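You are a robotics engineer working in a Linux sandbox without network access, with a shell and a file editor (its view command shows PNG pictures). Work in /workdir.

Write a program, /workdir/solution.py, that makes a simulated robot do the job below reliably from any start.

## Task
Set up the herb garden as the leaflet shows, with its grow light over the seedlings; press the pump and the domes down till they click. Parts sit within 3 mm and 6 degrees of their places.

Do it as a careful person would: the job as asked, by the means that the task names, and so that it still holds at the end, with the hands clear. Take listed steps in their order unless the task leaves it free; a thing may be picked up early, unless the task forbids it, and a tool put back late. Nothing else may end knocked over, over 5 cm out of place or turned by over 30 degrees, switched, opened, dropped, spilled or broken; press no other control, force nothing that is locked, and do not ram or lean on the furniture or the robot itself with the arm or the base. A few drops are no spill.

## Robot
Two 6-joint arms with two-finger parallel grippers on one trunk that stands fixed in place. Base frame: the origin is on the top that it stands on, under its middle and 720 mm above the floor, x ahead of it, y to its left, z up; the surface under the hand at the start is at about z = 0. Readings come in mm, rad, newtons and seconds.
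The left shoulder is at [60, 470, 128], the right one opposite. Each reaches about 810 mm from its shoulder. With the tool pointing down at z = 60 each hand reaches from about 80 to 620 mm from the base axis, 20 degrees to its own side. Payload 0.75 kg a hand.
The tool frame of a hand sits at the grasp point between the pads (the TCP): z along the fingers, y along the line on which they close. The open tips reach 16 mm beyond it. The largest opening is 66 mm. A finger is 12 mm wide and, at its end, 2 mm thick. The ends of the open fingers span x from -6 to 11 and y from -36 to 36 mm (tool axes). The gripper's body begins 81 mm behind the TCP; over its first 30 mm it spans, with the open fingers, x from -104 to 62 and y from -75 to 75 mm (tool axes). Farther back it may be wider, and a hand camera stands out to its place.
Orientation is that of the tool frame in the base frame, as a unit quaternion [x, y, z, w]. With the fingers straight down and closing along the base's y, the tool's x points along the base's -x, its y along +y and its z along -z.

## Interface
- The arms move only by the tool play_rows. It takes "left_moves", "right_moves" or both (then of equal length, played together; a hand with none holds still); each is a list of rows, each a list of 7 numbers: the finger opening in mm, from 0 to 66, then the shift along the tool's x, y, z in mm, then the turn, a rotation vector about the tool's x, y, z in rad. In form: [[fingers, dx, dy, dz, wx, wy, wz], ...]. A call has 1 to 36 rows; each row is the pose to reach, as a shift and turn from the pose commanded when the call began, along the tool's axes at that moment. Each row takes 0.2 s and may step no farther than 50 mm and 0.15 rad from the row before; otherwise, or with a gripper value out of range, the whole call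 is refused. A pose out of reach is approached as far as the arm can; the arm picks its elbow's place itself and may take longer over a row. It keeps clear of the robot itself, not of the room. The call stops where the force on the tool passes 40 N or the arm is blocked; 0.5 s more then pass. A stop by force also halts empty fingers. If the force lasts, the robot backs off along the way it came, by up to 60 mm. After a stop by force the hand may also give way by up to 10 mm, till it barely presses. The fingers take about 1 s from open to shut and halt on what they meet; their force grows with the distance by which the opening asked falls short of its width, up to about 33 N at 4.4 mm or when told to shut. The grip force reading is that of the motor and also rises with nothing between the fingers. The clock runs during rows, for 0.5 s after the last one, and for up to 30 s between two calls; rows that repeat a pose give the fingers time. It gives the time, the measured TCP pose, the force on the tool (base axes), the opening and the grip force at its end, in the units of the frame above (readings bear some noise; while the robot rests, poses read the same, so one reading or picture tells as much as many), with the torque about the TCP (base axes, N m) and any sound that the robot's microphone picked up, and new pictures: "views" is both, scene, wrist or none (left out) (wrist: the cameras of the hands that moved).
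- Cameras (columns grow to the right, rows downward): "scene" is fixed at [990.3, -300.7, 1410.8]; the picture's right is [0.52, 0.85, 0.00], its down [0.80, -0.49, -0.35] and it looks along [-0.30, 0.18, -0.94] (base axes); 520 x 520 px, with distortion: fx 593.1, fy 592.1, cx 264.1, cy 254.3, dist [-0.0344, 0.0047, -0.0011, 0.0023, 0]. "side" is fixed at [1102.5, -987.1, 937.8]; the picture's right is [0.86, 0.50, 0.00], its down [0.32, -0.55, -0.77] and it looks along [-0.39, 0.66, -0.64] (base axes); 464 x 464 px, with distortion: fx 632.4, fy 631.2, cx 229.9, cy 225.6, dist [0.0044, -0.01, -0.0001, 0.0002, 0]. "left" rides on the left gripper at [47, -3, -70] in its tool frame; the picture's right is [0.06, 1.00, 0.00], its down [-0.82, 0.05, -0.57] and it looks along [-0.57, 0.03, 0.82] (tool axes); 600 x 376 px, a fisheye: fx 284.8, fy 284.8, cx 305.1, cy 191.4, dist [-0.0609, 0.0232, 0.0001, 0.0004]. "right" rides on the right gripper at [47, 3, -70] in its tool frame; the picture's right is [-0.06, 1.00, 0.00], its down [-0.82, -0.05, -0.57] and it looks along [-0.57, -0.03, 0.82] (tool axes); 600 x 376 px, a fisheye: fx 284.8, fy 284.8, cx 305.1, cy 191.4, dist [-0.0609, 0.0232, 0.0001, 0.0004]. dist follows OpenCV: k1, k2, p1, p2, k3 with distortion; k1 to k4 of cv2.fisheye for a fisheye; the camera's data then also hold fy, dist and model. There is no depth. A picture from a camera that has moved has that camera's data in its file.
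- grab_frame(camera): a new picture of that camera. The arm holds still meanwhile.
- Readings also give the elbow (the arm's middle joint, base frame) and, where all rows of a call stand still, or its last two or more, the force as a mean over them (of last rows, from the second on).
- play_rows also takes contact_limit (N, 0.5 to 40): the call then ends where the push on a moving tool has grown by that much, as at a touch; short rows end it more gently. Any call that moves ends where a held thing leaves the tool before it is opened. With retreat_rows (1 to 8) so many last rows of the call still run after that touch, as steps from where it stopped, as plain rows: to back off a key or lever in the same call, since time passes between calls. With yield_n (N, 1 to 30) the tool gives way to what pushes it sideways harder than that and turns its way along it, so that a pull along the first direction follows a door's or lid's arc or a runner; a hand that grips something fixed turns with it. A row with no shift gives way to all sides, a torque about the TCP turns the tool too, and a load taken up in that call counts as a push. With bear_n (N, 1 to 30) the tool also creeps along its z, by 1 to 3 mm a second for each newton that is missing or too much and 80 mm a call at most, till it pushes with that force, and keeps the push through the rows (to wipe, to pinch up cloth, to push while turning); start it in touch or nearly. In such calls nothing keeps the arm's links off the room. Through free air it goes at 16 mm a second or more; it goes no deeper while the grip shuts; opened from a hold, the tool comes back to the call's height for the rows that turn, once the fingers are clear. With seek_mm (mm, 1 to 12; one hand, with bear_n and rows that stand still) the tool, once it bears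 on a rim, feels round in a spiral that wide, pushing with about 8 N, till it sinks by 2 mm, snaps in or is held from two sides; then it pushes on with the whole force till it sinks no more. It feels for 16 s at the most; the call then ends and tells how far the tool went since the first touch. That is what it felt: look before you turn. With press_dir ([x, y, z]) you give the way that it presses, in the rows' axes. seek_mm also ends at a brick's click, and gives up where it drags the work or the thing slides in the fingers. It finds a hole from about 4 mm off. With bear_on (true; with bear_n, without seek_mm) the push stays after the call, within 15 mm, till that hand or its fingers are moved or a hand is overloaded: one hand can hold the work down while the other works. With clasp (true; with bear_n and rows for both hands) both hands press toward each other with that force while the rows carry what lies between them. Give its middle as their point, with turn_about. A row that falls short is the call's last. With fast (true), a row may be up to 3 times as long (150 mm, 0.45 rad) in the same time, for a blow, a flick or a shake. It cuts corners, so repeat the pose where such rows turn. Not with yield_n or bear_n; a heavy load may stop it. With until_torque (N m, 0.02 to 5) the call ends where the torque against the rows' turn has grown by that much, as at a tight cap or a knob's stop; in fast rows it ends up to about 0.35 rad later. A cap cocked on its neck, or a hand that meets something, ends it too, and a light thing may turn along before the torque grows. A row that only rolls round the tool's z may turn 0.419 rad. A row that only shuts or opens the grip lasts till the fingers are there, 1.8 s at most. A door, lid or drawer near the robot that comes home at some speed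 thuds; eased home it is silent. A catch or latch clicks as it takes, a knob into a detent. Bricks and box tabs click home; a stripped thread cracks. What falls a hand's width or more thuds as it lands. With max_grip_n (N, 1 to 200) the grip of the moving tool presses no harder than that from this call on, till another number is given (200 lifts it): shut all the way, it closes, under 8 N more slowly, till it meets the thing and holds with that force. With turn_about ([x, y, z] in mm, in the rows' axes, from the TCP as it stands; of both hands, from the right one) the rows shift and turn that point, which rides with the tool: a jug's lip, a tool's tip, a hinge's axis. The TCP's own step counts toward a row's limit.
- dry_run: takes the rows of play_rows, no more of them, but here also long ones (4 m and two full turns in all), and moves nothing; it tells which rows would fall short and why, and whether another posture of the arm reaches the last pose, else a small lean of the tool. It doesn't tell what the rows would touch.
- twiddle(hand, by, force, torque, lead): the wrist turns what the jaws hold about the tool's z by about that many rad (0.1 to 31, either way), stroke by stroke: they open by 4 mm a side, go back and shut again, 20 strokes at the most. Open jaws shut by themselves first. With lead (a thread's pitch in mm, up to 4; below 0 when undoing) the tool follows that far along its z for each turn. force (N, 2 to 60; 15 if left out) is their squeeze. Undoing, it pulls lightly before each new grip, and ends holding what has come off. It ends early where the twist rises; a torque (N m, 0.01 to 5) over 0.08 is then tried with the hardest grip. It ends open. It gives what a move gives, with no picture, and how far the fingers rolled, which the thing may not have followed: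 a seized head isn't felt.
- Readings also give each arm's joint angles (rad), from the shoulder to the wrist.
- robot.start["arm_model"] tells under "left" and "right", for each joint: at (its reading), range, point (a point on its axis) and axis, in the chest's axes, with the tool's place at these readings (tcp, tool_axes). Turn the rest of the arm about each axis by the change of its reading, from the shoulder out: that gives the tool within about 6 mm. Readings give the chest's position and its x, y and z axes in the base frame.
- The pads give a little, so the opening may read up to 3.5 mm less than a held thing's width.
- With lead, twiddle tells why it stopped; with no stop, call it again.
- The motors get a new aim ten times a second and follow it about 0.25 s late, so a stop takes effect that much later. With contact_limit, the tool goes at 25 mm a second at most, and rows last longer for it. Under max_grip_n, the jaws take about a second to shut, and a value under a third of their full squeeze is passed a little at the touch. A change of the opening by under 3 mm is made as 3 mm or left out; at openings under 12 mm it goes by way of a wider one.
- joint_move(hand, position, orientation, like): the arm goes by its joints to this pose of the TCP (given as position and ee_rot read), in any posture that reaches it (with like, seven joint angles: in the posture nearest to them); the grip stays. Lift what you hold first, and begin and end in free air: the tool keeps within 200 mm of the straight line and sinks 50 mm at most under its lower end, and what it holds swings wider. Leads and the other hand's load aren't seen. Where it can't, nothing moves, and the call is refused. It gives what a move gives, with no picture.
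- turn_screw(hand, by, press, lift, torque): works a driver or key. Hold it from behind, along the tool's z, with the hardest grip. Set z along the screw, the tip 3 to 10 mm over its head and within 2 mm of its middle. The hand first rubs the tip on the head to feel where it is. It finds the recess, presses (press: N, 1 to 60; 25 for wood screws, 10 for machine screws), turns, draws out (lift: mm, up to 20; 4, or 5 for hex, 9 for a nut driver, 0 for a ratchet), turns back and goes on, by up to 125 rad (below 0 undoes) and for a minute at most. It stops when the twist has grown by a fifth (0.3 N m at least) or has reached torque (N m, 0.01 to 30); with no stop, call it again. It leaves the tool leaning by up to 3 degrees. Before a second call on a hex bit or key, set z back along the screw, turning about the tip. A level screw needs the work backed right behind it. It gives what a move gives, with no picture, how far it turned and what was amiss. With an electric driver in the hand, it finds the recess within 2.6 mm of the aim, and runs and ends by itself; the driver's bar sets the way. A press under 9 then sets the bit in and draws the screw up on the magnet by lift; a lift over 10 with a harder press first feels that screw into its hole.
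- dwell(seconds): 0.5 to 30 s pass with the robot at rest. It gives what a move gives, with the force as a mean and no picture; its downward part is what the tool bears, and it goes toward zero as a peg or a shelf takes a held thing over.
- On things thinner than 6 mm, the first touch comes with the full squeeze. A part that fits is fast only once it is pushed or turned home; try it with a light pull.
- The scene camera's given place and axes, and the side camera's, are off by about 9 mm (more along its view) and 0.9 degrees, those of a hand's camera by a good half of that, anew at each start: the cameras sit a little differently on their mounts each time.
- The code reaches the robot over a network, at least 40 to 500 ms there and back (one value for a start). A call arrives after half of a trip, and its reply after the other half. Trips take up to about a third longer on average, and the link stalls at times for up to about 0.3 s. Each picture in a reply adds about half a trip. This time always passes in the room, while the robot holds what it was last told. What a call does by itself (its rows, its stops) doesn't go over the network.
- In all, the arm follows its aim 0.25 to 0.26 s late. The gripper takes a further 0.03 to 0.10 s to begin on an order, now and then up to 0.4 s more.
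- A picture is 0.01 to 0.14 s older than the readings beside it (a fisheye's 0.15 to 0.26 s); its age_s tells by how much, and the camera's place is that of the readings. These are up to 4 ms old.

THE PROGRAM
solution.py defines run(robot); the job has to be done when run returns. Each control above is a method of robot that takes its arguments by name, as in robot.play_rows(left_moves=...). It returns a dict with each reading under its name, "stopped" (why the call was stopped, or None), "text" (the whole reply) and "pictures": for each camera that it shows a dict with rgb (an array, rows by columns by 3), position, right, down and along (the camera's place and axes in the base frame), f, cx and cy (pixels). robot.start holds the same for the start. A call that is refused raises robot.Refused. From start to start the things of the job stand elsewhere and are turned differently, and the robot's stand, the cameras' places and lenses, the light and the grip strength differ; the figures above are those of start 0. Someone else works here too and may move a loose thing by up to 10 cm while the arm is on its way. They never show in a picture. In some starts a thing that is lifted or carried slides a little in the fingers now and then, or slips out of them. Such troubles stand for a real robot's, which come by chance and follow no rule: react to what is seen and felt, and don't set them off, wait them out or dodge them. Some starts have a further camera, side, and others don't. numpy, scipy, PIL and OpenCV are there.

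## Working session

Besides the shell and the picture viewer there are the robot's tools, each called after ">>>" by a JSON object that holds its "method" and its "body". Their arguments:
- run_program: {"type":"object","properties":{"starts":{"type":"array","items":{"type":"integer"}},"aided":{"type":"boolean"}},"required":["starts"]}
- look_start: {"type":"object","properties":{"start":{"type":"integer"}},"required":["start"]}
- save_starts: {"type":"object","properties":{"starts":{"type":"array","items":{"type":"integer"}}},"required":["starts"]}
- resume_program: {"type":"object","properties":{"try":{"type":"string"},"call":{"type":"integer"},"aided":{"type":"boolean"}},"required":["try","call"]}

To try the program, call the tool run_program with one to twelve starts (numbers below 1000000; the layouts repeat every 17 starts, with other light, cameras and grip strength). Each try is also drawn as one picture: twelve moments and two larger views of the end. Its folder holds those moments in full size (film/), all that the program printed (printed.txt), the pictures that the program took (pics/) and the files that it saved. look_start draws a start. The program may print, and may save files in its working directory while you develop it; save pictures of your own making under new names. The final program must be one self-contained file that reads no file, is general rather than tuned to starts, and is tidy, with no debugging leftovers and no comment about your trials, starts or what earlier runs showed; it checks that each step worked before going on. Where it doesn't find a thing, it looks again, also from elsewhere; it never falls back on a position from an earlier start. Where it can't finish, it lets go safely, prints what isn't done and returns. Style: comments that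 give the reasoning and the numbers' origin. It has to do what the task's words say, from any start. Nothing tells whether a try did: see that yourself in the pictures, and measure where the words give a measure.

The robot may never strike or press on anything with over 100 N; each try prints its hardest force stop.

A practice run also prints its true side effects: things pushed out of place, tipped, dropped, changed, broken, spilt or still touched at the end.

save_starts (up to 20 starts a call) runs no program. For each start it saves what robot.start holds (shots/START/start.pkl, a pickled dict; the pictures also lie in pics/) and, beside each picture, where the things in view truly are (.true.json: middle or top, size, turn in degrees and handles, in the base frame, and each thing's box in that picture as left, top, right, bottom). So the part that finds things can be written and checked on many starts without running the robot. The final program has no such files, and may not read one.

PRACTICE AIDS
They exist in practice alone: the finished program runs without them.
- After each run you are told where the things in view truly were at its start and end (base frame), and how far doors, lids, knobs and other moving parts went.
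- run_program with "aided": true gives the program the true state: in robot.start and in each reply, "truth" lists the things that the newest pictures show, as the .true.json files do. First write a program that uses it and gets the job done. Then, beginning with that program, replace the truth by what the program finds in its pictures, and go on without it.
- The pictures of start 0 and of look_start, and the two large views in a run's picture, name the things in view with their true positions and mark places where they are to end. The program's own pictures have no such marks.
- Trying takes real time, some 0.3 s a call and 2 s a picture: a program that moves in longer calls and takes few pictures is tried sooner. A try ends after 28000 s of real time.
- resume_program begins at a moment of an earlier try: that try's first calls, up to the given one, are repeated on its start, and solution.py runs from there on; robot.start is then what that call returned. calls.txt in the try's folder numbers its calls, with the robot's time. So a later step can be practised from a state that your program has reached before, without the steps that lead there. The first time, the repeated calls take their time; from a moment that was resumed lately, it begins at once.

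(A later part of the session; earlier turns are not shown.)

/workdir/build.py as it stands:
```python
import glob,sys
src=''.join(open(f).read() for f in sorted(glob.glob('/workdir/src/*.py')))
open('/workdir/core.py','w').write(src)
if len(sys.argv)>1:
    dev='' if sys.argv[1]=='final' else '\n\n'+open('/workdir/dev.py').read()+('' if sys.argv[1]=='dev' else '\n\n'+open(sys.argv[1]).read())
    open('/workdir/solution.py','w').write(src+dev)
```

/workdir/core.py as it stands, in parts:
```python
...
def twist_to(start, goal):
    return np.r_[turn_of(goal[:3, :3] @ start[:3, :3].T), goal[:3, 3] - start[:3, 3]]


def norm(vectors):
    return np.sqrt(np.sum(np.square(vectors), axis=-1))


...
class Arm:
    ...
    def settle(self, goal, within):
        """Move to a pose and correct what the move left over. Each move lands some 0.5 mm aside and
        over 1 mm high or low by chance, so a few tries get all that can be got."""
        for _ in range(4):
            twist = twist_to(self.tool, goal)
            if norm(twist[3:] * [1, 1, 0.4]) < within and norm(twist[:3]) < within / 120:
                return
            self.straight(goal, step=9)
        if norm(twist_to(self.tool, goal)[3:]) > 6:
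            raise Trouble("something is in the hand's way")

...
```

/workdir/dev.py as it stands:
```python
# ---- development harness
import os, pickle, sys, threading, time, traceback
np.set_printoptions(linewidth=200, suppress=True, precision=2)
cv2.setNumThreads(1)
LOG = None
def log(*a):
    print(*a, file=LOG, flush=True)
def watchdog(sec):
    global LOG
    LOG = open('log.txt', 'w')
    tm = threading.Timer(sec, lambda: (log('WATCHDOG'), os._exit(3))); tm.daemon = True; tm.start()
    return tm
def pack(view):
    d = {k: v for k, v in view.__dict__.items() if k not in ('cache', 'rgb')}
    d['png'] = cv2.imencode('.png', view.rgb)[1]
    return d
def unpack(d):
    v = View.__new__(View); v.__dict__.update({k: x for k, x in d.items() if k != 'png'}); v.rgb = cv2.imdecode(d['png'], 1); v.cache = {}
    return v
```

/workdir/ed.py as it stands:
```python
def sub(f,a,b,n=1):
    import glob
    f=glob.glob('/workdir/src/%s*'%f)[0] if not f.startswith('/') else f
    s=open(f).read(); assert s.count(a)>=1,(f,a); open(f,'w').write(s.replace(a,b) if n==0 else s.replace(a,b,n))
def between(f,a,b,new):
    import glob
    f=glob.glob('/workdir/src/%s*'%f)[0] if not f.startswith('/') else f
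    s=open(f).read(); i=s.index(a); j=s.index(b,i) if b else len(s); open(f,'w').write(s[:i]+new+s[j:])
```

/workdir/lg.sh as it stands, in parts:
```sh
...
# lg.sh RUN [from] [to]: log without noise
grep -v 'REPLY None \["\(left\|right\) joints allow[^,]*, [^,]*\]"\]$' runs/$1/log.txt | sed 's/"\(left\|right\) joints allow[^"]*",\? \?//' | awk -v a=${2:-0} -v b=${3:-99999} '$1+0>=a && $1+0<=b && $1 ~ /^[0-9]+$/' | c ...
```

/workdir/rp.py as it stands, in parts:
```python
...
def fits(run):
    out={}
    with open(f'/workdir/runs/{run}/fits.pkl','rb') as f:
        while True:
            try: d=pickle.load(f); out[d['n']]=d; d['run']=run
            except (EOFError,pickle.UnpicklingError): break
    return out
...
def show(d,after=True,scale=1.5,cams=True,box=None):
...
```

```bash
cd /workdir && python3 - <<'E'
from ed import *
sub('40','''        """Move to a pose and correct what the move left over. Each move lands some 0.5 mm aside and
        over 1 mm high or low by chance, so a few tries get all that can be got."""
        for _ in range(4):
            twist = twist_to(self.tool, goal)
            if norm(twist[3:] * [1, 1, 0.4]) < within and norm(twist[:3]) < within / 120:
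                return
''','''        """Move to a pose and correct what the move left over. By chance each move lands some 0.7 mm aside and
        2 to 3 mm high or low, so the next one may well be worse; that is why less and less is asked."""
        for allowed in within * np.array([1, 1, 1, 1.3, 1.7, 2.2]):
            twist = twist_to(self.tool, goal)
            if norm(twist[3:] * [1, 1, 0.4]) < allowed and norm(twist[:3]) < allowed / 120:
                return
''')
E
python3 build.py e5.py && python3 mock.py 3 2>&1 | tail -3
```

```text
3 done in 14 calls 634 pics 201 t 1017 cpu 25
```

>>> {"method": "run_program", "body": {"starts": [1003,1004,1007,1008,1010,1012], "aided": false}}

```text
start 1003: the program ran to its end; ended at 1683 s after 868 calls; force stops 0; side effects: none; picture: runs/018_start1003/film.png
truly, at the start (base frame, mm): herb garden tank middle [465.0, -40.0, 43.0], turned 94.0 degrees; level float middle [570.0, -290.0, 61.0], turned 90.0 degrees; garden deck middle [387.0, -341.0, 26.0], turned 90.0 degrees; net pot middle [498.0, -329.0, 36.0], turned -78.0 degrees; basil seedling middle [647.0, 292.0, 19.0], turned -87.0 degrees; net pot middle [633.0, -505.0, 23.0], turned -127.0 degrees; basil seedling middle [543.0, 308.0, 46.0], turned 89.0 degrees; net pot middle [495.0, -522.0, 23.0], turned 164.0 degrees; basil seedling middle [626.0, 424.0, 38.0], turned -1.0 degrees; grow light middle [456.0, 287.0, 17.0], turned 89.0 degrees; water pump middle [576.0, -405.0, 24.0], turned 178.0 degrees; seedling dome middle [461.0, 240.0, 39.0], turned 89.0 degrees; seedling dome middle [612.0, 142.0, 35.0], turned -75.0 degrees; seedling dome middle [464.0, 388.0, 39.0], turned 89.0 degrees; seedling board middle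 [467.0, 288.0, 4.0], turned 89.0 degrees; herb garden leaflet middle [157.0, -96.0, 133.0], turned 91.0 degrees
truly, at the end (base frame, mm): herb garden tank middle [466.0, -40.0, 43.0], turned 94.0 degrees; level float middle [489.0, 79.0, 59.0], turned 79.0 degrees; garden deck middle [465.0, -26.0, 87.0], turned 94.0 degrees; net pot middle [470.0, -93.0, 68.0], turned -51.0 degrees; basil seedling middle [470.0, -93.0, 82.0], turned 63.0 degrees; net pot middle [466.0, -24.0, 68.0], turned -64.0 degrees; basil seedling middle [467.0, -24.0, 82.0], turned 38.0 degrees; net pot middle [460.0, 42.0, 68.0], turned -31.0 degrees; basil seedling middle [460.0, 41.0, 82.0], turned -27.0 degrees; grow light middle [467.0, -54.0, 135.0], turned 94.0 degrees; water pump middle [465.0, -26.0, 22.0], turned -86.0 degrees; seedling dome middle [466.0, -24.0, 114.0], turned 64.0 degrees; seedling dome middle [470.0, -93.0, 114.0], turned -31.0 degrees; seedling dome middle [460.0, 42.0, 114.0], turned 55.0 degrees; deck board middle [462.0, -341.0, 8.0], turned 90.0 degrees; seedling board middle [468.0, 287.0, 4.0], turned 89.0 degrees
DONE []
['floa 112', 'pump 76', 'deck 185', 'pot 73', 'pot 83', 'pot 61', 'seed 133', 'seed 87', 'seed 84', 'dome 133', 'dome 199', 'dome 84', 'ligh 210']

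start 1004: the program ran to its end; ended at 1438 s after 804 calls; force stops 0; side effects: none; picture: runs/018_start1004/film.png
truly, at the start (base frame, mm): herb garden tank middle [473.0, 49.0, 43.0], turned 89.0 degrees; level float middle [603.0, -256.0, 61.0], turned 83.0 degrees; garden deck middle [415.0, -285.0, 26.0], turned 83.0 degrees; net pot middle [537.0, -367.0, 36.0], turned -37.0 degrees; basil seedling middle [611.0, 226.0, 46.0], turned 54.0 degrees; net pot middle [526.0, -264.0, 36.0], turned -68.0 degrees; basil seedling middle [651.0, 415.0, 19.0], turned 85.0 degrees; net pot middle [621.0, -114.0, 23.0], turned -38.0 degrees; basil seedling middle [550.0, 434.0, 46.0], turned 90.0 degrees; grow light middle [464.0, 339.0, 17.0], turned 90.0 degrees; water pump middle [614.0, -437.0, 22.0], turned 90.0 degrees; seedling dome middle [470.0, 292.0, 39.0], turned 90.0 degrees; seedling dome middle [425.0, 366.0, 39.0], turned 90.0 degrees; seedling dome middle [470.0, 440.0, 39.0], turned 90.0 degrees; herb garden leaflet middle [195.0, -5.0, 133.0], turned 95.0 degrees; seedling board middle [475.0, 340.0, 4.0], turned 90.0 degrees
truly, at the end (base frame, mm): herb garden tank middle [473.0, 49.0, 43.0], turned 89.0 degrees; level float middle [509.0, 166.0, 59.0], turned 36.0 degrees; garden deck middle [474.0, 63.0, 87.0], turned 89.0 degrees; net pot middle [472.0, -5.0, 68.0], turned 6.0 degrees; basil seedling middle [474.0, 63.0, 82.0], turned 36.0 degrees; net pot middle [475.0, 63.0, 68.0], turned -126.0 degrees; basil seedling middle [471.0, -5.0, 82.0], turned -26.0 degrees; net pot middle [475.0, 130.0, 68.0], turned -134.0 degrees; basil seedling middle [474.0, 130.0, 82.0], turned 57.0 degrees; grow light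 middle [473.0, 35.0, 135.0], turned 89.0 degrees; water pump middle [474.0, 63.0, 22.0], turned 89.0 degrees; seedling dome middle [472.0, -5.0, 114.0], turned -179.0 degrees; seedling dome middle [475.0, 63.0, 114.0], turned 72.0 degrees; seedling dome middle [475.0, 130.0, 114.0], turned 62.0 degrees; seedling board middle [475.0, 340.0, 4.0], turned 90.0 degrees; deck board middle [490.0, -293.0, 8.0], turned 83.0 degrees
DONE []
['floa 138', 'pump 128', 'deck 108', 'pot 124', 'pot 70', 'pot 59', 'seed 142', 'seed 61', 'seed 71', 'dome 75', 'dome 74', 'dome 70', 'ligh 171']

start 1007: the program ran to its end; ended at 481 s after 186 calls; force stops 0; side effects: none; picture: runs/018_start1007/film.png
truly, at the start (base frame, mm): herb garden tank middle [476.0, 80.0, 43.0], turned 93.0 degrees; level float middle [571.0, -187.0, 61.0], turned 95.0 degrees; garden deck middle [413.0, -371.0, 20.0], turned -83.0 degrees; net pot middle [574.0, -364.0, 36.0], turned 36.0 degrees; basil seedling middle [590.0, 496.0, 46.0], turned -84.0 degrees; net pot middle [430.0, -152.0, 36.0], turned -17.0 degrees; basil seedling middle [293.0, 337.0, 19.0], turned 103.0 degrees; net pot middle [508.0, -122.0, 36.0], turned -79.0 degrees; basil seedling middle [611.0, 411.0, 46.0], turned -142.0 degrees; grow light middle [462.0, 397.0, 17.0], turned 101.0 degrees; water pump middle [579.0, -287.0, 24.0], turned 95.0 degrees; seedling dome middle [477.0, 351.0, 39.0], turned 101.0 degrees; seedling dome middle [419.0, 415.0, 39.0], turned 101.0 degrees; seedling dome middle [449.0, 496.0, 39.0], turned 101.0 degrees; seedling board middle [473.0, 399.0, 4.0], turned 101.0 degrees; deck board middle [467.0, -246.0, 8.0], turned 95.0 degrees
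truly, at the end (base frame, mm): herb garden tank middle [476.0, 80.0, 43.0], turned 93.0 degrees; level float middle [571.0, -187.0, 61.0], turned 95.0 degrees; garden deck middle [413.0, -371.0, 20.0], turned -83.0 degrees; net pot middle [574.0, -364.0, 36.0], turned 36.0 degrees; basil seedling middle [590.0, 496.0, 46.0], turned -84.0 degrees; net pot middle [430.0, -152.0, 36.0], turned -17.0 degrees; basil seedling middle [293.0, 337.0, 19.0], turned 103.0 degrees; net pot middle [508.0, -122.0, 36.0], turned -79.0 degrees; basil seedling middle [611.0, 411.0, 46.0], turned -142.0 degrees; grow light middle [462.0, 397.0, 17.0], turned 101.0 degrees; water pump middle [579.0, -287.0, 24.0], turned 95.0 degrees; seedling dome middle [477.0, 351.0, 39.0], turned 101.0 degrees; seedling dome middle [419.0, 415.0, 39.0], turned 101.0 degrees; seedling dome middle [449.0, 496.0, 39.0], turned 101.0 degrees; seedling board middle [473.0, 399.0, 4.0], turned 101.0 degrees; deck board middle [467.0, -246.0, 8.0], turned 95.0 degrees
END Trouble("can't find: light")
None

start 1008: the program ran to its end; ended at 1850 s after 1319 calls; force stops 2, the hardest at 40 N; side effects: hg pump is still touched; picture: runs/018_start1008/film.png
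truly, at the start (base frame, mm): herb garden tank middle [479.0, 87.0, 43.0], turned 80.0 degrees; level float middle [592.0, -191.0, 61.0], turned 89.0 degrees; garden deck middle [408.0, -237.0, 26.0], turned 89.0 degrees; net pot middle [565.0, -432.0, 23.0], turned 14.0 degrees; basil seedling middle [626.0, 282.0, 38.0], turned -52.0 degrees; net pot middle [519.0, -239.0, 36.0], turned 89.0 degrees; basil seedling middle [650.0, 419.0, 19.0], turned 66.0 degrees; net pot middle [650.0, -59.0, 23.0], turned -66.0 degrees; basil seedling middle [608.0, 532.0, 46.0], turned -85.0 degrees; grow light middle [452.0, 421.0, 17.0], turned 86.0 degrees; water pump middle [612.0, -265.0, 24.0], turned -30.0 degrees; seedling dome middle [454.0, 373.0, 39.0], turned 86.0 degrees; seedling dome middle [415.0, 450.0, 39.0], turned 86.0 degrees; seedling dome middle [465.0, 521.0, 39.0], turned 86.0 degrees; herb garden leaflet middle [190.0, 24.0, 133.0], turned 98.0 degrees; deck board middle [483.0, -238.0, 8.0], turned 89.0 degrees
truly, at the end (base frame, mm): herb garden tank middle [479.0, 87.0, 43.0], turned 80.0 degrees; level float middle [533.0, 195.0, 59.0], turned -145.0 degrees; garden deck middle [408.0, -237.0, 26.0], turned 89.0 degrees; net pot middle [565.0, -432.0, 23.0], turned 14.0 degrees; basil seedling middle [626.0, 282.0, 38.0], turned -52.0 degrees; net pot middle [519.0, -239.0, 36.0], turned 89.0 degrees; basil seedling middle [650.0, 419.0, 19.0], turned 66.0 degrees; net pot middle [650.0, -59.0, 23.0], turned -66.0 degrees; basil seedling middle [608.0, 532.0, 46.0], turned -85.0 degrees; grow light middle [452.0, 421.0, 17.0], turned 86.0 degrees; water pump middle [484.0, 98.0, 29.0], turned 80.0 degrees; seedling dome middle [454.0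, 373.0, 39.0], turned 86.0 degrees; seedling dome middle [415.0, 450.0, 39.0], turned 86.0 degrees; seedling dome middle [465.0, 521.0, 39.0], turned 86.0 degrees; herb garden leaflet middle [190.0, 24.0, 133.0], turned 98.0 degrees; deck board middle [483.0, -238.0, 8.0], turned 89.0 degrees
END Trouble('the pump could not be put in')
['floa 147', 'pump FAIL']

start 1010: the program ran to its end; ended at 1624 s after 885 calls; force stops 0; side effects: none; picture: runs/018_start1010/film.png
truly, at the start (base frame, mm): herb garden tank middle [472.0, 88.0, 43.0], turned 99.0 degrees; level float middle [569.0, -202.0, 61.0], turned 90.0 degrees; garden deck middle [320.0, -321.0, 23.0], turned 40.0 degrees; net pot middle [556.0, -363.0, 36.0], turned 108.0 degrees; basil seedling middle [547.0, 338.0, 46.0], turned 88.0 degrees; net pot middle [497.0, -252.0, 36.0], turned 90.0 degrees; basil seedling middle [650.0, 408.0, 19.0], turned -82.0 degrees; net pot middle [519.0, -132.0, 36.0], turned 163.0 degrees; basil seedling middle [615.0, 489.0, 46.0], turned 124.0 degrees; grow light middle [462.0, 390.0, 17.0], turned 88.0 degrees; water pump middle [563.0, -251.0, 24.0], turned -48.0 degrees; seedling dome middle [467.0, 342.0, 39.0], turned 88.0 degrees; seedling dome middle [424.0, 417.0, 39.0], turned 88.0 degrees; seedling dome middle [633.0, 293.0, 35.0], turned 70.0 degrees; herb garden leaflet middle [166.0, 136.0, 133.0], turned 92.0 degrees; seedling board middle [473.0, 390.0, 4.0], turned 88.0 degrees
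truly, at the end (base frame, mm): herb garden tank middle [472.0, 88.0, 43.0], turned 99.0 degrees; level float middle [487.0, 209.0, 59.0], turned 128.0 degrees; garden deck middle [469.0, 102.0, 87.0], turned 98.0 degrees; net pot middle [478.0, 36.0, 68.0], turned -171.0 degrees; basil seedling middle [467.0, 104.0, 82.0], turned 35.0 degrees; net pot middle [468.0, 103.0, 68.0], turned -162.0 degrees; basil seedling middle [478.0, 36.0, 82.0], turned -17.0 degrees; net pot middle [460.0, 170.0, 68.0], turned 167.0 degrees; basil seedling middle [461.0, 170.0, 82.0], turned 91.0 degrees; grow light middle [473.0, 74.0, 135.0], turned 99.0 degrees; water pump middle [469.0, 102.0, 22.0], turned -81.0 degrees; seedling dome middle [478.0, 36.0, 114.0], turned 173.0 degrees; seedling dome middle [460.0, 170.0, 114.0], turned 50.0 degrees; seedling dome middle [468.0, 103.0, 114.0], turned 33.0 degrees; seedling board middle [473.0, 390.0, 4.0], turned 88.0 degrees; deck board middle [461.0, -252.0, 8.0], turned 90.0 degrees
DONE []
['floa 139', 'pump 137', 'deck 169', 'pot 126', 'pot 79', 'pot 65', 'seed 132', 'seed 91', 'seed 66', 'dome 86', 'dome 79', 'dome 80', 'ligh 228']

start 1012: the program ran to its end; ended at 1354 s after 787 calls; force stops 0; side effects: none; picture: runs/018_start1012/film.png
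truly, at the start (base frame, mm): herb garden tank middle [462.0, -26.0, 43.0], turned 86.0 degrees; level float middle [561.0, -299.0, 61.0], turned 86.0 degrees; garden deck middle [375.0, -337.0, 26.0], turned 86.0 degrees; net pot middle [623.0, -191.0, 23.0], turned 131.0 degrees; basil seedling middle [564.0, 156.0, 38.0], turned 104.0 degrees; net pot middle [490.0, -395.0, 36.0], turned 71.0 degrees; basil seedling middle [654.0, 303.0, 19.0], turned -82.0 degrees; net pot middle [488.0, -216.0, 36.0], turned -176.0 degrees; basil seedling middle [597.0, 410.0, 46.0], turned -166.0 degrees; grow light middle [462.0, 322.0, 17.0], turned 94.0 degrees; water pump middle [550.0, -475.0, 24.0], turned -21.0 degrees; seedling dome middle [472.0, 275.0, 39.0], turned 94.0 degrees; seedling dome middle [421.0, 346.0, 39.0], turned 94.0 degrees; seedling dome middle [460.0, 423.0, 39.0], turned 94.0 degrees; herb garden leaflet middle [173.0, 10.0, 133.0], turned 91.0 degrees; seedling board middle [473.0, 324.0, 4.0], turned 94.0 degrees
truly, at the end (base frame, mm): herb garden tank middle [462.0, -26.0, 43.0], turned 87.0 degrees; level float middle [502.0, 88.0, 59.0], turned -162.0 degrees; garden deck middle [462.0, -11.0, 87.0], turned 87.0 degrees; net pot middle [466.0, 58.0, 68.0], turned -53.0 degrees; basil seedling middle [461.0, -10.0, 82.0], turned 82.0 degrees; net pot middle [457.0, -78.0, 68.0], turned 98.0 degrees; basil seedling middle [457.0, -79.0, 82.0], turned -112.0 degrees; net pot middle [461.0, -9.0, 68.0], turned -179.0 degrees; basil seedling middle [466.0, 59.0, 82.0], turned 137.0 degrees; grow light middle [461.0, -41.0, 135.0], turned 87.0 degrees; water pump middle [463.0, -12.0, 22.0], turned 87.0 degrees; seedling dome middle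 [457.0, -78.0, 114.0], turned 164.0 degrees; seedling dome middle [461.0, -9.0, 114.0], turned -100.0 degrees; seedling dome middle [466.0, 58.0, 114.0], turned -103.0 degrees; deck board middle [450.0, -342.0, 8.0], turned 86.0 degrees; seedling board middle [473.0, 324.0, 4.0], turned 94.0 degrees
DONE []
['floa 98', 'pump 74', 'deck 107', 'pot 136', 'pot 79', 'pot 49', 'seed 122', 'seed 65', 'seed 63', 'dome 68', 'dome 81', 'dome 91', 'ligh 171']
```

```bash
cd /workdir; grep -H "TROUBLE" runs/018*/log.txt | sed 's/runs\/018_//; s/\/log.txt//' | cut -c1-150; grep "search" runs/018_start1007/log.txt | cut -c1-100; cat rp.py
```

```text
start1003: 611 1212 TROUBLE the dome can't go in as it is held; trying again
start1003: 640 1263 TROUBLE the dome can't go in as it is held; trying again
start1004: 454  818 TROUBLE stopped in row 4 (left hand): the held thing left the tool; the commanded pose is now the measured one; trying again
start1008: 163  329 TROUBLE stopped in row 5 (right hand): the held thing left the tool; the commanded pose is now the measured one; trying again
start1008: 216  439 TROUBLE stopped in row 4 (left hand): the held thing left the tool; the commanded pose is now the measured one; trying again
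start1008: 353  638 TROUBLE the pump won't go in; trying again
start1008: 459  764 TROUBLE the pump won't go in; trying again
start1008: 588  927 TROUBLE the pump won't go in; trying again
start1008: 700 1064 TROUBLE the pump won't go in; trying again
start1008: 727 1114 TROUBLE stopped in row 5 (left hand): the held thing left the tool; the commanded pose is now the measured one; trying again
start1008: 833 1246 TROUBLE the pump won't go in; trying again
start1008: 934 1366 TROUBLE the pump won't go in; trying again
start1008:1125 1609 TROUBLE the pump won't go in; trying again
start1008:1220 1729 TROUBLE the pump won't go in; trying again
start1008:1319 1850 TROUBLE the pump won't go in; trying again
start1010: 490  905 TROUBLE stopped in row 4 (left hand): the held thing left the tool; the commanded pose is now the measured one; trying again
  68  167  search tank [475.  75.  45.] 0.80 up 1.00
  68  167  search leaflet [198. -30. 136.] 0.92 up 1.00
  68  167  search deck [ 408. -373.   22.] 0.91 up 1.00
  68  167  search light None
  68  167  search pot [ 427. -155.   36.] 0.83 up 1.00
  68  167  search pot [ 569. -368.   36.] 0.84 up 1.00
  68  167  search pot [ 505. -127.   35.] 0.84 up 1.00
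  68  167  search pump [ 575. -292.   24.] 0.93 up 1.00
  68  167  search float [ 567. -192.   62.] 0.87 up 1.00
  68  167  search dome [479. 346.  39.] 0.68 up 1.00
  68  167  search dome [454. 493.  38.] 0.62 up 1.00
  68  167  search dome [423. 412.  39.] 0.61 up 1.00
  68  167  search seedling [593. 491.  46.] 0.95 up 1.00
  68  167  search seedling [614. 405.  47.] 0.95 up 1.00
  68  167  search seedling [296. 334.  22.] 0.85 up 0.17
 124  319  search tank [476.  76.  45.] 0.80 up 1.00
 124  319  search leaflet [198. -29. 137.] 0.94 up 1.00
 124  319  search deck [ 409. -373.   22.] 0.91 up 1.00
 124  319  search light None
 124  319  search pot [ 428. -155.   36.] 0.73 up 1.00
 124  319  search pot [ 570. -368.   36.] 0.76 up 1.00
 124  319  search pot [ 507. -126.   35.] 0.74 up 1.00
 124  319  search pump [ 576. -291.   23.] 0.86 up 1.00
 124  319  search float [ 569. -191.   61.] 0.85 up 1.00
 124  319  search dome [480. 347.  38.] 0.67 up 1.00
 124  319  search dome [454. 495.  37.] 0.68 up 1.00
 124  319  search dome [422. 414.  38.] 0.64 up 1.00
 124  319  search seedling [594. 491.  46.] 0.95 up 1.00
 124  319  search seedling [615. 405.  47.] 0.94 up 1.00
 124  319  search seedling [297. 334.  22.] 0.86 up 0.17
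 186  481  search tank [476.  76.  46.] 0.79 up 1.00
 186  481  search leaflet [198. -29. 137.] 0.92 up 1.00
 186  481  search deck [ 409. -373.   22.] 0.92 up 1.00
 186  481  search light None
 186  481  search pot [ 428. -154.   37.] 0.70 up 1.00
 186  481  search pot [ 570. -368.   35.] 0.74 up 1.00
 186  481  search pot [ 507. -125.   34.] 0.68 up 1.00
 186  481  search pump [ 576. -291.   23.] 0.86 up 1.00
 186  481  search float [ 569. -191.   61.] 0.86 up 1.00
 186  481  search dome [481. 348.  39.] 0.67 up 1.00
 186  481  search dome [454. 495.  37.] 0.61 up 1.00
 186  481  search dome [423. 413.  38.] 0.60 up 1.00
 186  481  search seedling [594. 491.  46.] 0.94 up 1.00
 186  481  search seedling [615. 405.  47.] 0.94 up 1.00
 186  481  search seedling [297. 335.  22.] 0.85 up 0.17
"""replay helpers for fits.pkl"""
from dv import *
def fits(run):
    out={}
    with open(f'/workdir/runs/{run}/fits.pkl','rb') as f:
        while True:
            try: d=pickle.load(f); out[d['n']]=d; d['run']=run
            except (EOFError,pickle.UnpicklingError): break
    return out
def scene(d,after=True):
    TH={i:Thing(k,b if after else a) for i,(k,a,b) in d['things'].items()}
    V=[]
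    for vd in d['views']:
        v=View.__new__(View); v.__dict__.update({k:x for k,x in vd.items() if k!='cover'}); v.cache={}
        v.rgb=cv2.imread(f"/workdir/runs/{d['run']}/v/{v.n}.png")[...,::-1].copy()
        v.cover=[Thing(k,p,hand_shape(*key) if key else LINK if k=='link' else None,TH.get(i)) for k,p,key,i in vd['cover']]
        V.append(v)
    S=[TH[i] for i in d['scenery']]
    FR=[]
    for ids,piv,sp in d['freedoms']:
        f=Freedom([TH[i] for i in ids],piv,[1]*6); f.spread=sp; FR.append(f)
    return V,S,FR
def show(d,after=True,scale=1.5,cams=True,box=None):
    V,S,FR=scene(d,after); ims=[]
    for v,c in zip(V,d['cams']):
        if after and cams: v.pose=c
        im=cv2.resize(bgr(v),None,fx=scale,fy=scale,interpolation=cv2.INTER_CUBIC)
        for t in {t for f in FR for t in f.things}:
            p,_,_,al=contour(t.shape,t.pose,v,screens(t,v,S))
            for u,a in zip((v.project(p)+.5)*scale-.5,al): cv2.circle(im,tuple(np.round(u*16).astype(int)),14,(255,0,255) if a else (0,0,255),-1,cv2.LINE_AA,4)
        if box: im=im[int(box[1]*scale):int(box[3]*scale),int(box[0]*scale):int(box[2]*scale)].copy()
        cv2.putText(im,'#%d v%d'%(d['n'],v.n),(4,16),0,.5,(0,255,255)); ims.append(im)
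    return ims
import json,glob
def checkpoint(run,k):
    C=pickle.load(open(f'/workdir/runs/{run}/cp{k}.pkl','rb')); G=Gardener.__new__(Gardener); G.__dict__.update(C['G'])
    for t in G.things:
        if t.kind in SHAPES: t.shape=SHAPES[t.kind]
    return G
def recorded(run,G,lo,hi,opening=66):
    V=[]
    ns=sorted(int(f[:-4]) for f in os.listdir(f'/workdir/runs/{run}/v')); fs=[f for f in sorted(glob.glob(f'/workdir/runs/{run}/pics/*.json'),key=lambda f:int(os.path.basename(f).split('_')[0])) if '/000_' not in f]
    for n,f in zip(ns,fs):
        side=os.path.basename(f)[:-5].split('_')[1]
        if lo<=int(n)<=hi:
            assert np.abs(cv2.imread(f[:-4]+'png').astype(int)-cv2.imread(f'/workdir/runs/{run}/v/{n}.png')).mean()<3
            p=json.load(open(f)); p['rgb']=cv2.imread(f[:-4]+'png')[...,::-1].copy(); v=View(side,p); A=G.arms[side]; v.n=int(n)
            v.q=joints_for(side,v.pose@inverse(A.mount)); v.cover=[Thing('fingers',np.eye(4),hand_shape(opening,False))]; A.locate(v); V.append(v)
    return V
```

```bash
cd /workdir && awk '/step 2 pump/{p=1} p' runs/018_start1008/log.txt | cut -c1-190 | head -90
```

```text
 143  292 ######## step 2 pump cpu 17
 143  292 =plan [R [[ 0.8 -0.  26.3] ?] [[347.2  56.    1.2] None]]
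 143  292 lift R pump[ 613.8 -273.    24.6] [[ 0.8 -0.  26.3] ?]
 149  306   fit#19 [147, 149] pump 0.92[1. 1.] d[-1.1  0.1  1.2] r[ 0.6  1.  -0.2]
 152  315   fit#20 [147, 149, 152] pump 0.94[1.  0.9 1. ] d[0.3 0.2 0.2] r[-0.3 -0.2 -0. ]
 160  325  =grip opening 29.1 lean 22 camup -0.4 at [-1.  0. 16.]
 162  327  fit#21 [162] pump 0.82[0.9] d[0.2 0.1 0.5] r[-0.6 -0.7  0.1]
 162  327 set_down R [347.2  56.    1.2]
 163  329    REPLY stopped in row 5 (right hand): the held thing left the tool; the commanded pose is now the measured one ['stopped in row 5 (right hand): the held thing left the tool; the 
 163  329  !! set_down Stopped('stopped in row 5 (right hand): the held thing left the tool; the commanded pose is now the measured one')
 163  329 TROUBLE stopped in row 5 (right hand): the held thing left the tool; the commanded pose is now the measured one; trying again
 163  329 recover pump[ 610.3 -259.6  101.6] [0. 0. 6.] False
 165  331  find_again pump[ 610.1 -259.8  101. ]
 173  348   search pump [ 595. -253.   24.] 0.88 up -0.01
 173  348 =plan [R [[ -0.  -12.   15.7] ?] [[347.2  40.5  16.2] None]]
 173  348 lift R pump[ 595.5 -253.4   23.6] [[ -0.  -12.   15.7] ?]
 178  367   fit#22 [176, 178] pump 0.91[1.  0.9] d[-0.5  0.3  1. ] r[-1.2 -0.4 -0.5]
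 180  369   fit#23 [176, 178, 180] pump 0.92[0.9 1.  1. ] d[0.2 0.1 0.2] r[-0.1  0.2 -0. ]
 185  376  =grip opening 39.1 lean 23 camup -0.4 at [-0. -2. 17.]
 187  378  fit#24 [187] pump 0.80[0.9] d[-0.1  0.3  0.4] r[ 0.1  0.1 -0.1]
 187  378 set_down R [347.2  40.5  16.2]
 190  386  fit#25 [190] pump 0.80[0.9] d[-0.1 -0.1 -0.1] r[-0.  -0.1  0. ]
 195  392  =lower False [ 0.9  1.  15.4]
 198  396 =plan [L [[-0.  -6.9 22.8] ?] [[359.5 119.8   1.4] None]]
 198  396 lift L pump[347.7  56.5  17.5] [[-0.  -6.9 22.8] ?]
 204  414   fit#26 [202, 204] pump 0.87[1.  0.9] d[ 0.6 -0.5 -2. ] r[0.7 0.  0.3]
 207  425   fit#27 [202, 204, 207] pump 0.84[1.  0.9 0.8] d[ 0.1 -0.3  0.3] r[-0.1 -0.1 -0.1]
 212  431  =grip opening 39.1 lean 52 camup -0.8 at [ 0.  1. 16.]
 214  433  fit#28 [214] pump 0.78[0.9] d[ 0.3 -0.8  0.9] r[-0.4 -0.1 -0.2]
 214  433 set_down L [359.5 119.8   1.4]
 216  439    REPLY stopped in row 4 (left hand): the held thing left the tool; the commanded pose is now the measured one ['stopped in row 4 (left hand): the held thing left the tool; the co
 216  439  !! set_down Stopped('stopped in row 4 (left hand): the held thing left the tool; the commanded pose is now the measured one')
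 216  439 TROUBLE stopped in row 4 (left hand): the held thing left the tool; the commanded pose is now the measured one; trying again
 216  439 recover pump[351.4  92.3  71.9] [0. 0. 6.] False
 218  442  find_again pump[351.3  92.3  71.8]
 227  461   search pump None
 227  461   search pump None
 235  481   search pump [347. -74.  23.] 0.66 up 0.92
 235  481 =plan [R [[ 5.4 -0.  24.4] ?] [[347.2  56.    1.2] None]]
 235  481 lift R pump[347.2 -74.4  23.3] [[ 5.4 -0.  24.4] ?]
 241  495   fit#29 [239, 241] pump 0.63[0.8 0.6] d[-0.6 -0.1  1.2] r[-0.6  1.5  0.1]
 243  500   fit#30 [239, 241, 243] pump 0.66[0.8 0.6 0.8] d[ 0.   0.1 -0. ] r[ 0.1 -0.1 -0.7]
 249  508  =grip opening 29.1 lean 1 camup 0.0 at [-1.  0. 16.]
 251  509  fit#31 [251] pump 0.61[0.7] d[-0.   0.3  0.4] r[ 0.1 -0.1  0. ]
 251  509 set_down R [347.2  56.    1.2]
 253  515  fit#32 [253] pump 0.60[0.7] d[-0.  -0.1  0.1] r[-0.2 -0.   0.1]
 256  520  =lower False [-0.1  1.6 23. ]
 259  524 =plan [L [[ 2.5  0.  26. ] ?] None]
 259  524 lift L pump[347.9  57.7  25.6] [[ 2.5  0.  26. ] ?]
 265  538   fit#33 [263, 265] pump 0.72[0.8 0.7] d[ 0.3 -0.7 -3. ] r[0.1 1.2 0.1]
 267  543   fit#34 [263, 265, 267] pump 0.71[0.8 0.7 0.7] d[ 0.  -0.1 -0.4] r[ 0.2  0.3 -0.3]
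 272  550  =grip opening 29.1 lean 2 camup 0.0 at [ 0.  0. 16.]
 274  551  fit#35 [274] pump 0.66[0.7] d[ 0.2 -0.9 -0.4] r[-0.5 -0.1  0. ]
 274  551 insert L [0. 0. 6.]
 277  563  =watch 1
 278  563   fit#36 [278] tank 0.88[0.9] d[-1.  -0.8 -0.2] r[-0.   0.  -0.2] | pump 0.65[0.7] d[-0.1 -0.2  0.1] r[-0.   0.1 -0. ]
 279  563   fit#37 [279] tank 0.88[0.9] d[-0. -0.  0.] r[-0.  0.  0.]
 279  563   fit#38 [278, 279] tank 0.90[0.9 0.9] d[-0.  -0.1 -0. ] r[0. 0. 0.] | pump 0.70[0.7 0.9] d[-0.   0.   0.3] r[-0.7  0.1 -0.1]
 279  563  =sight off [ -4.4  -7.  122.5] tilt [-8.9  5.9 -0.1] w 29.1 slip [-0.1  0.6 -0.2]
 281  566   fit#39 [281] tank 0.77[0.8] d[0.5 0.1 0.4] r[-0.  -0.   0.2] | pump 0.55[0.6] d[-0.  -0.3  0.3] r[ 0.4 -0.1 -0.1]
 282  566   fit#40 [282] tank 0.88[0.9] d[ 0. -0.  0.] r[0. 0. 0.]
 282  566   fit#41 [281, 282] tank 0.86[0.8 0.9] d[ 0. -0.  0.] r[0. 0. 0.] | pump 0.65[0.6 0.9] d[ 0.   0.1 -0.1] r[-0.1  0.  -0. ]
 282  566  =sight off [-0.3 -0.4 24.3] tilt [-0.8 -0.  -0.1] w 29.1 slip [-0.1  0.5  0.1]
 286  571  enter L [0. 0. 6.] [[0.8 0.4 1.5 0.8 0.4 2.3]] 6
 288  572    fit#42 [288] tank 0.73[0.8] d[ 0.2  0.2 -0.1] r[-0.  -0.   0.1] | pump 0.54[0.6] d[-0.  -0.2  0.2] r[ 0.1 -0.   0. ]
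 289  572    fit#43 [289] tank 0.90[1.] d[ 0. -0.  0.] r[ 0.  0. -0.]
 289  572    fit#44 [288, 289] tank 0.86[0.8 1. ] d[ 0.  0. -0.] r[ 0.  0. -0.] | pump 0.60[0.6 0.8] d[-0.  0. -0.] r[-0. -0.  0.]
 289  572   =sight off [ 0.4  1.  10.4] tilt [ 0.2 -0.2 -0. ] w 29.1 slip [-0.2  0.3  0.4]
 294  579   tap [ 0.7 -0.8  7.7]
 294  579   =reached 6.9
 296  580    fit#45 [296] tank 0.70[0.8] d[-0.3  0.1 -0. ] r[-0. -0.  0.] | pump 0.55[0.6] d[-0.1  0.   0.1] r[-0. -0. -0.]
 297  580    fit#46 [297] tank 0.90[1.] d[ 0. -0.  0.] r[-0.  0. -0.]
 297  580    fit#47 [296, 297] tank 0.84[0.8 1. ] d[ 0. -0.  0.] r[0. 0. 0.] | pump 0.59[0.6 0.7] d[-0.  0. -0.] r[ 0.  0. -0.]
 297  580   =sight off [-0.1 -0.3 11. ] tilt [ 0.  -0.1 -0.1] w 29.1 slip [-0.2  0.4  0.4]
 298  582   tap [ 1.  -1.3  7.5]
 298  582   =reached 6.7
 300  584    fit#48 [300] tank 0.73[0.8] d[-0.3 -0.2 -0.7] r[-0.1  0.  -0.1] | pump 0.54[0.6] d[ 0.1 -0.   0.1] r[-0.   0.1  0.1]
 301  584    fit#49 [301] tank 0.91[1.] d[ 0. -0.  0.] r[0. 0. 0.]
 301  584    fit#50 [300, 301] tank 0.85[0.8 1. ] d[-0.1  0.   0. ] r[-0.  0. -0.] | pump 0.59[0.6 0.8] d[ 0.  -0.1 -0.1] r[ 0.1 -0.1  0. ]
 301  584   =sight off [1.  1.3 7.3] tilt [ 0.3 -0.3  0.3] w 29.1 slip [-0.1  0.3  0.4]
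 305  589   tap [ 1.3 -1.1  8. ]
 305  589   =reached 7.3
 307  590    fit#51 [307] tank 0.74[0.8] d[0.4 0.1 0.6] r[ 0.1 -0.1  0.1] | pump 0.57[0.7] d[-0.2  0.4 -0.2] r[ 0.2  0.1 -0.1]
 308  590    fit#52 [308] tank 0.91[1.] d[ 0. -0.  0.] r[ 0.  0. -0.]
 308  590    fit#53 [307, 308] tank 0.86[0.8 1. ] d[-0. -0.  0.] r[ 0.  0. -0.] | pump 0.58[0.7 0.7] d[ 0.  0. -0.] r[-0.  0.  0.]
 308  590   =sight off [ 0.2 -0.3 13.5] tilt [ 0.3 -0.2 -0.1] w 29.1 slip [-0.3  0.8  0.2]
 312  597   tap [ 0.8 -0.3  7.1]
 312  597   =reached 6.3
 314  598    fit#54 [314] tank 0.77[0.9] d[-0.2 -0.4 -0.1] r[-0.   0.  -0.2] | pump 0.57[0.7] d[ 0.2 -0.2  0.2] r[-0.1 -0.1  0.1]
 315  598    fit#55 [315] tank 0.91[1.] d[ 0. -0.  0.] r[0. 0. 0.]
```

View /workdir/runs/018_start1008/film.png

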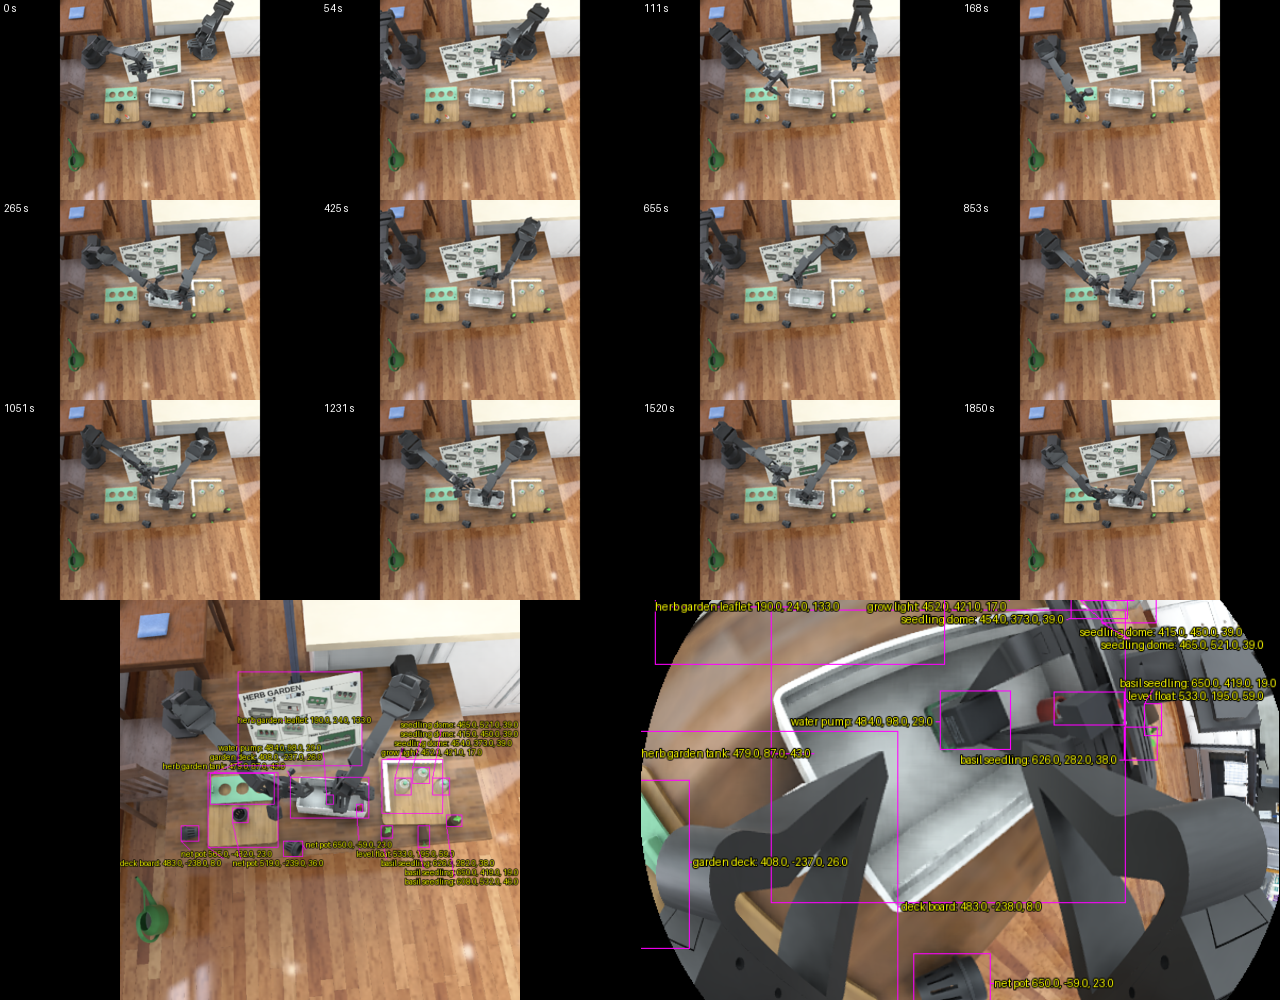

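```bash
cd /workdir && cat dv.py | head -30; cat > /tmp/s1.py <<'E'
from rp import *
F=fits('018_start1008')
ims=show(F[29],scale=2,box=(150,30,450,230))+show(F[33],scale=2,box=(150,30,450,230))
cv2.imwrite('/workdir/view/a.png',np.vstack([np.hstack(ims[:2]),np.hstack(ims[2:4])]))
E
python3 build.py; ./py /tmp/s1.py
```

```text
from core import *
exec(open('/workdir/dev.py').read())
from mont import mont
def load(run):
    D=pickle.load(open(f'/workdir/runs/{run}/data.pkl','rb')); D['views']=[unpack(d) for d in D['shots']]; return D
def bgr(v): return np.ascontiguousarray(v.rgb[...,::-1])
def plane(v,F,x0,x1,y0,y1,res,grid=10,label=True):
    """picture warped onto the xy plane of frame F; x right, y up"""
    xs=np.arange(x0,x1,1/res); ys=np.arange(y1,y0,-1/res); G=np.stack([*np.meshgrid(xs,ys),np.zeros((len(ys),len(xs)))],-1)
    p=v.project(apply(F,G)).astype(np.float32); im=cv2.remap(bgr(v),p[...,0],p[...,1],cv2.INTER_CUBIC)
    if grid:
        o=im.copy()
        for x in np.arange(np.ceil(x0/grid)*grid,x1,grid):
            u=int(round((x-x0)*res)); o[:,min(u,o.shape[1]-1)]=(255,255,0)
            if label: cv2.putText(im,'%g'%x,(u+1,im.shape[0]-3),0,.35,(0,255,255)); cv2.putText(o,'%g'%x,(u+1,im.shape[0]-3),0,.35,(0,255,255))
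        for y in np.arange(np.ceil(y0/grid)*grid,y1,grid):
            u=int(round((y1-y)*res)); o[min(u,o.shape[0]-1)]=(255,255,0)
            if label: cv2.putText(im,'%g'%y,(1,u-2),0,.35,(0,255,255)); cv2.putText(o,'%g'%y,(1,u-2),0,.35,(0,255,255))
        im=cv2.addWeighted(im,.7,o,.3,0)
    return im
def zoom(v,P,size=45,out=380,up=Z,gamma=1):
    """virtual pinhole view centred on P"""
    a=unit(v.place-P); r=unit(np.cross(up,a)); im=plane(v,pose(P,np.array([r,np.cross(a,r),a]).T),-size,size,-size,size,out/2/size,0)
    return (255*(im/255.)**gamma).astype(np.uint8)
def T(D,name): return [t for t in D['truth'] if name in t['name']]
def relocate(D,E):
    for v in D['views']:
        v.cover=[]; v.cast=np.array([-.05,0])
        if v.name in SIDES:
            v.tool=forward(v.name,v.q+E[v.name][:6]); v.pose=v.tool@twisted(D['mounts'][v.name],E[v.name][6:])
```

View /workdir/view/a.png

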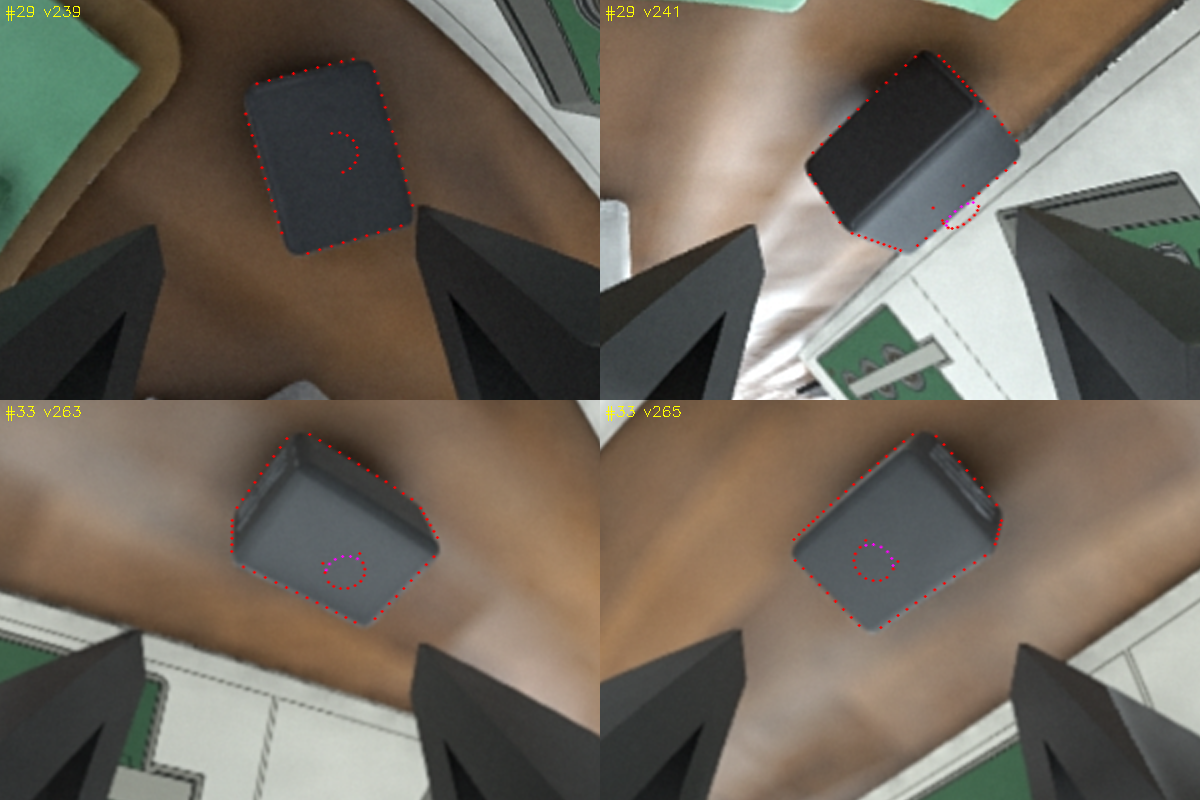

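>>> {"method": "save_starts", "body": {"starts": [1007]}}

```text
shots/1007: start.pkl, pics/000_scene.true.json, pics/000_right.true.json, pics/000_left.true.json, pics/000_side.true.json
```

```bash
cd /workdir && ls runs/018_start1007/pics | head -8; cat runs/018_start1007/pics/$(ls runs/018_start1007/pics | grep json | sed -n 6p); cat mont.py; cat > /tmp/s2.py <<'E'
from rp import *
d='/workdir/runs/018_start1007/v/'
ns=sorted(int(f[:-4]) for f in os.listdir(d))[:6]
ims=[cv2.imread(d+'%d.png'%n) for n in ns]
cv2.imwrite('/workdir/view/a.png',np.vstack([np.hstack(ims[k:k+2]) for k in (0,2,4)]))
E
./py /tmp/s2.py
```

```text
000_left.json
000_left.png
000_right.json
000_right.png
000_scene.json
000_scene.png
000_side.json
000_side.png
{"position": [505.6, 504.4, 244.6], "right": [-0.1392, 0.9899, -0.0271], "down": [0.4912, 0.0928, 0.8661], "along": [0.8599, 0.1073, -0.4992], "f": 284.8, "cx": 305.1, "cy": 191.4, "fy": 284.8, "dist": [-0.0609, 0.0232, 0.0001, 0.0004], "model": "fisheye", "age_s": 0.172}import sys, cv2, numpy as np, os
def mont(ims, cols, out, scale=1.0, labels=None):
    ims=[cv2.resize(i,None,fx=scale,fy=scale,interpolation=cv2.INTER_CUBIC) if scale!=1 else i.copy() for i in ims]
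    h=max(i.shape[0] for i in ims); w=max(i.shape[1] for i in ims)
    rows=(len(ims)+cols-1)//cols
    M=np.zeros((rows*h,cols*w,3),np.uint8)
    for k,i in enumerate(ims):
        i=np.ascontiguousarray(i)
        if labels: cv2.putText(i,str(labels[k]),(4,18),0,0.6,(0,255,255),2)
        M[k//cols*h:k//cols*h+i.shape[0],k%cols*w:k%cols*w+i.shape[1]]=i
    cv2.imwrite(out,M)
if __name__=='__main__':
    out,cols,scale=sys.argv[1],int(sys.argv[2]),float(sys.argv[3])
    mont([cv2.imread(f) for f in sys.argv[4:]],cols,out,scale,[os.path.basename(f)[:-4] for f in sys.argv[4:]])
```

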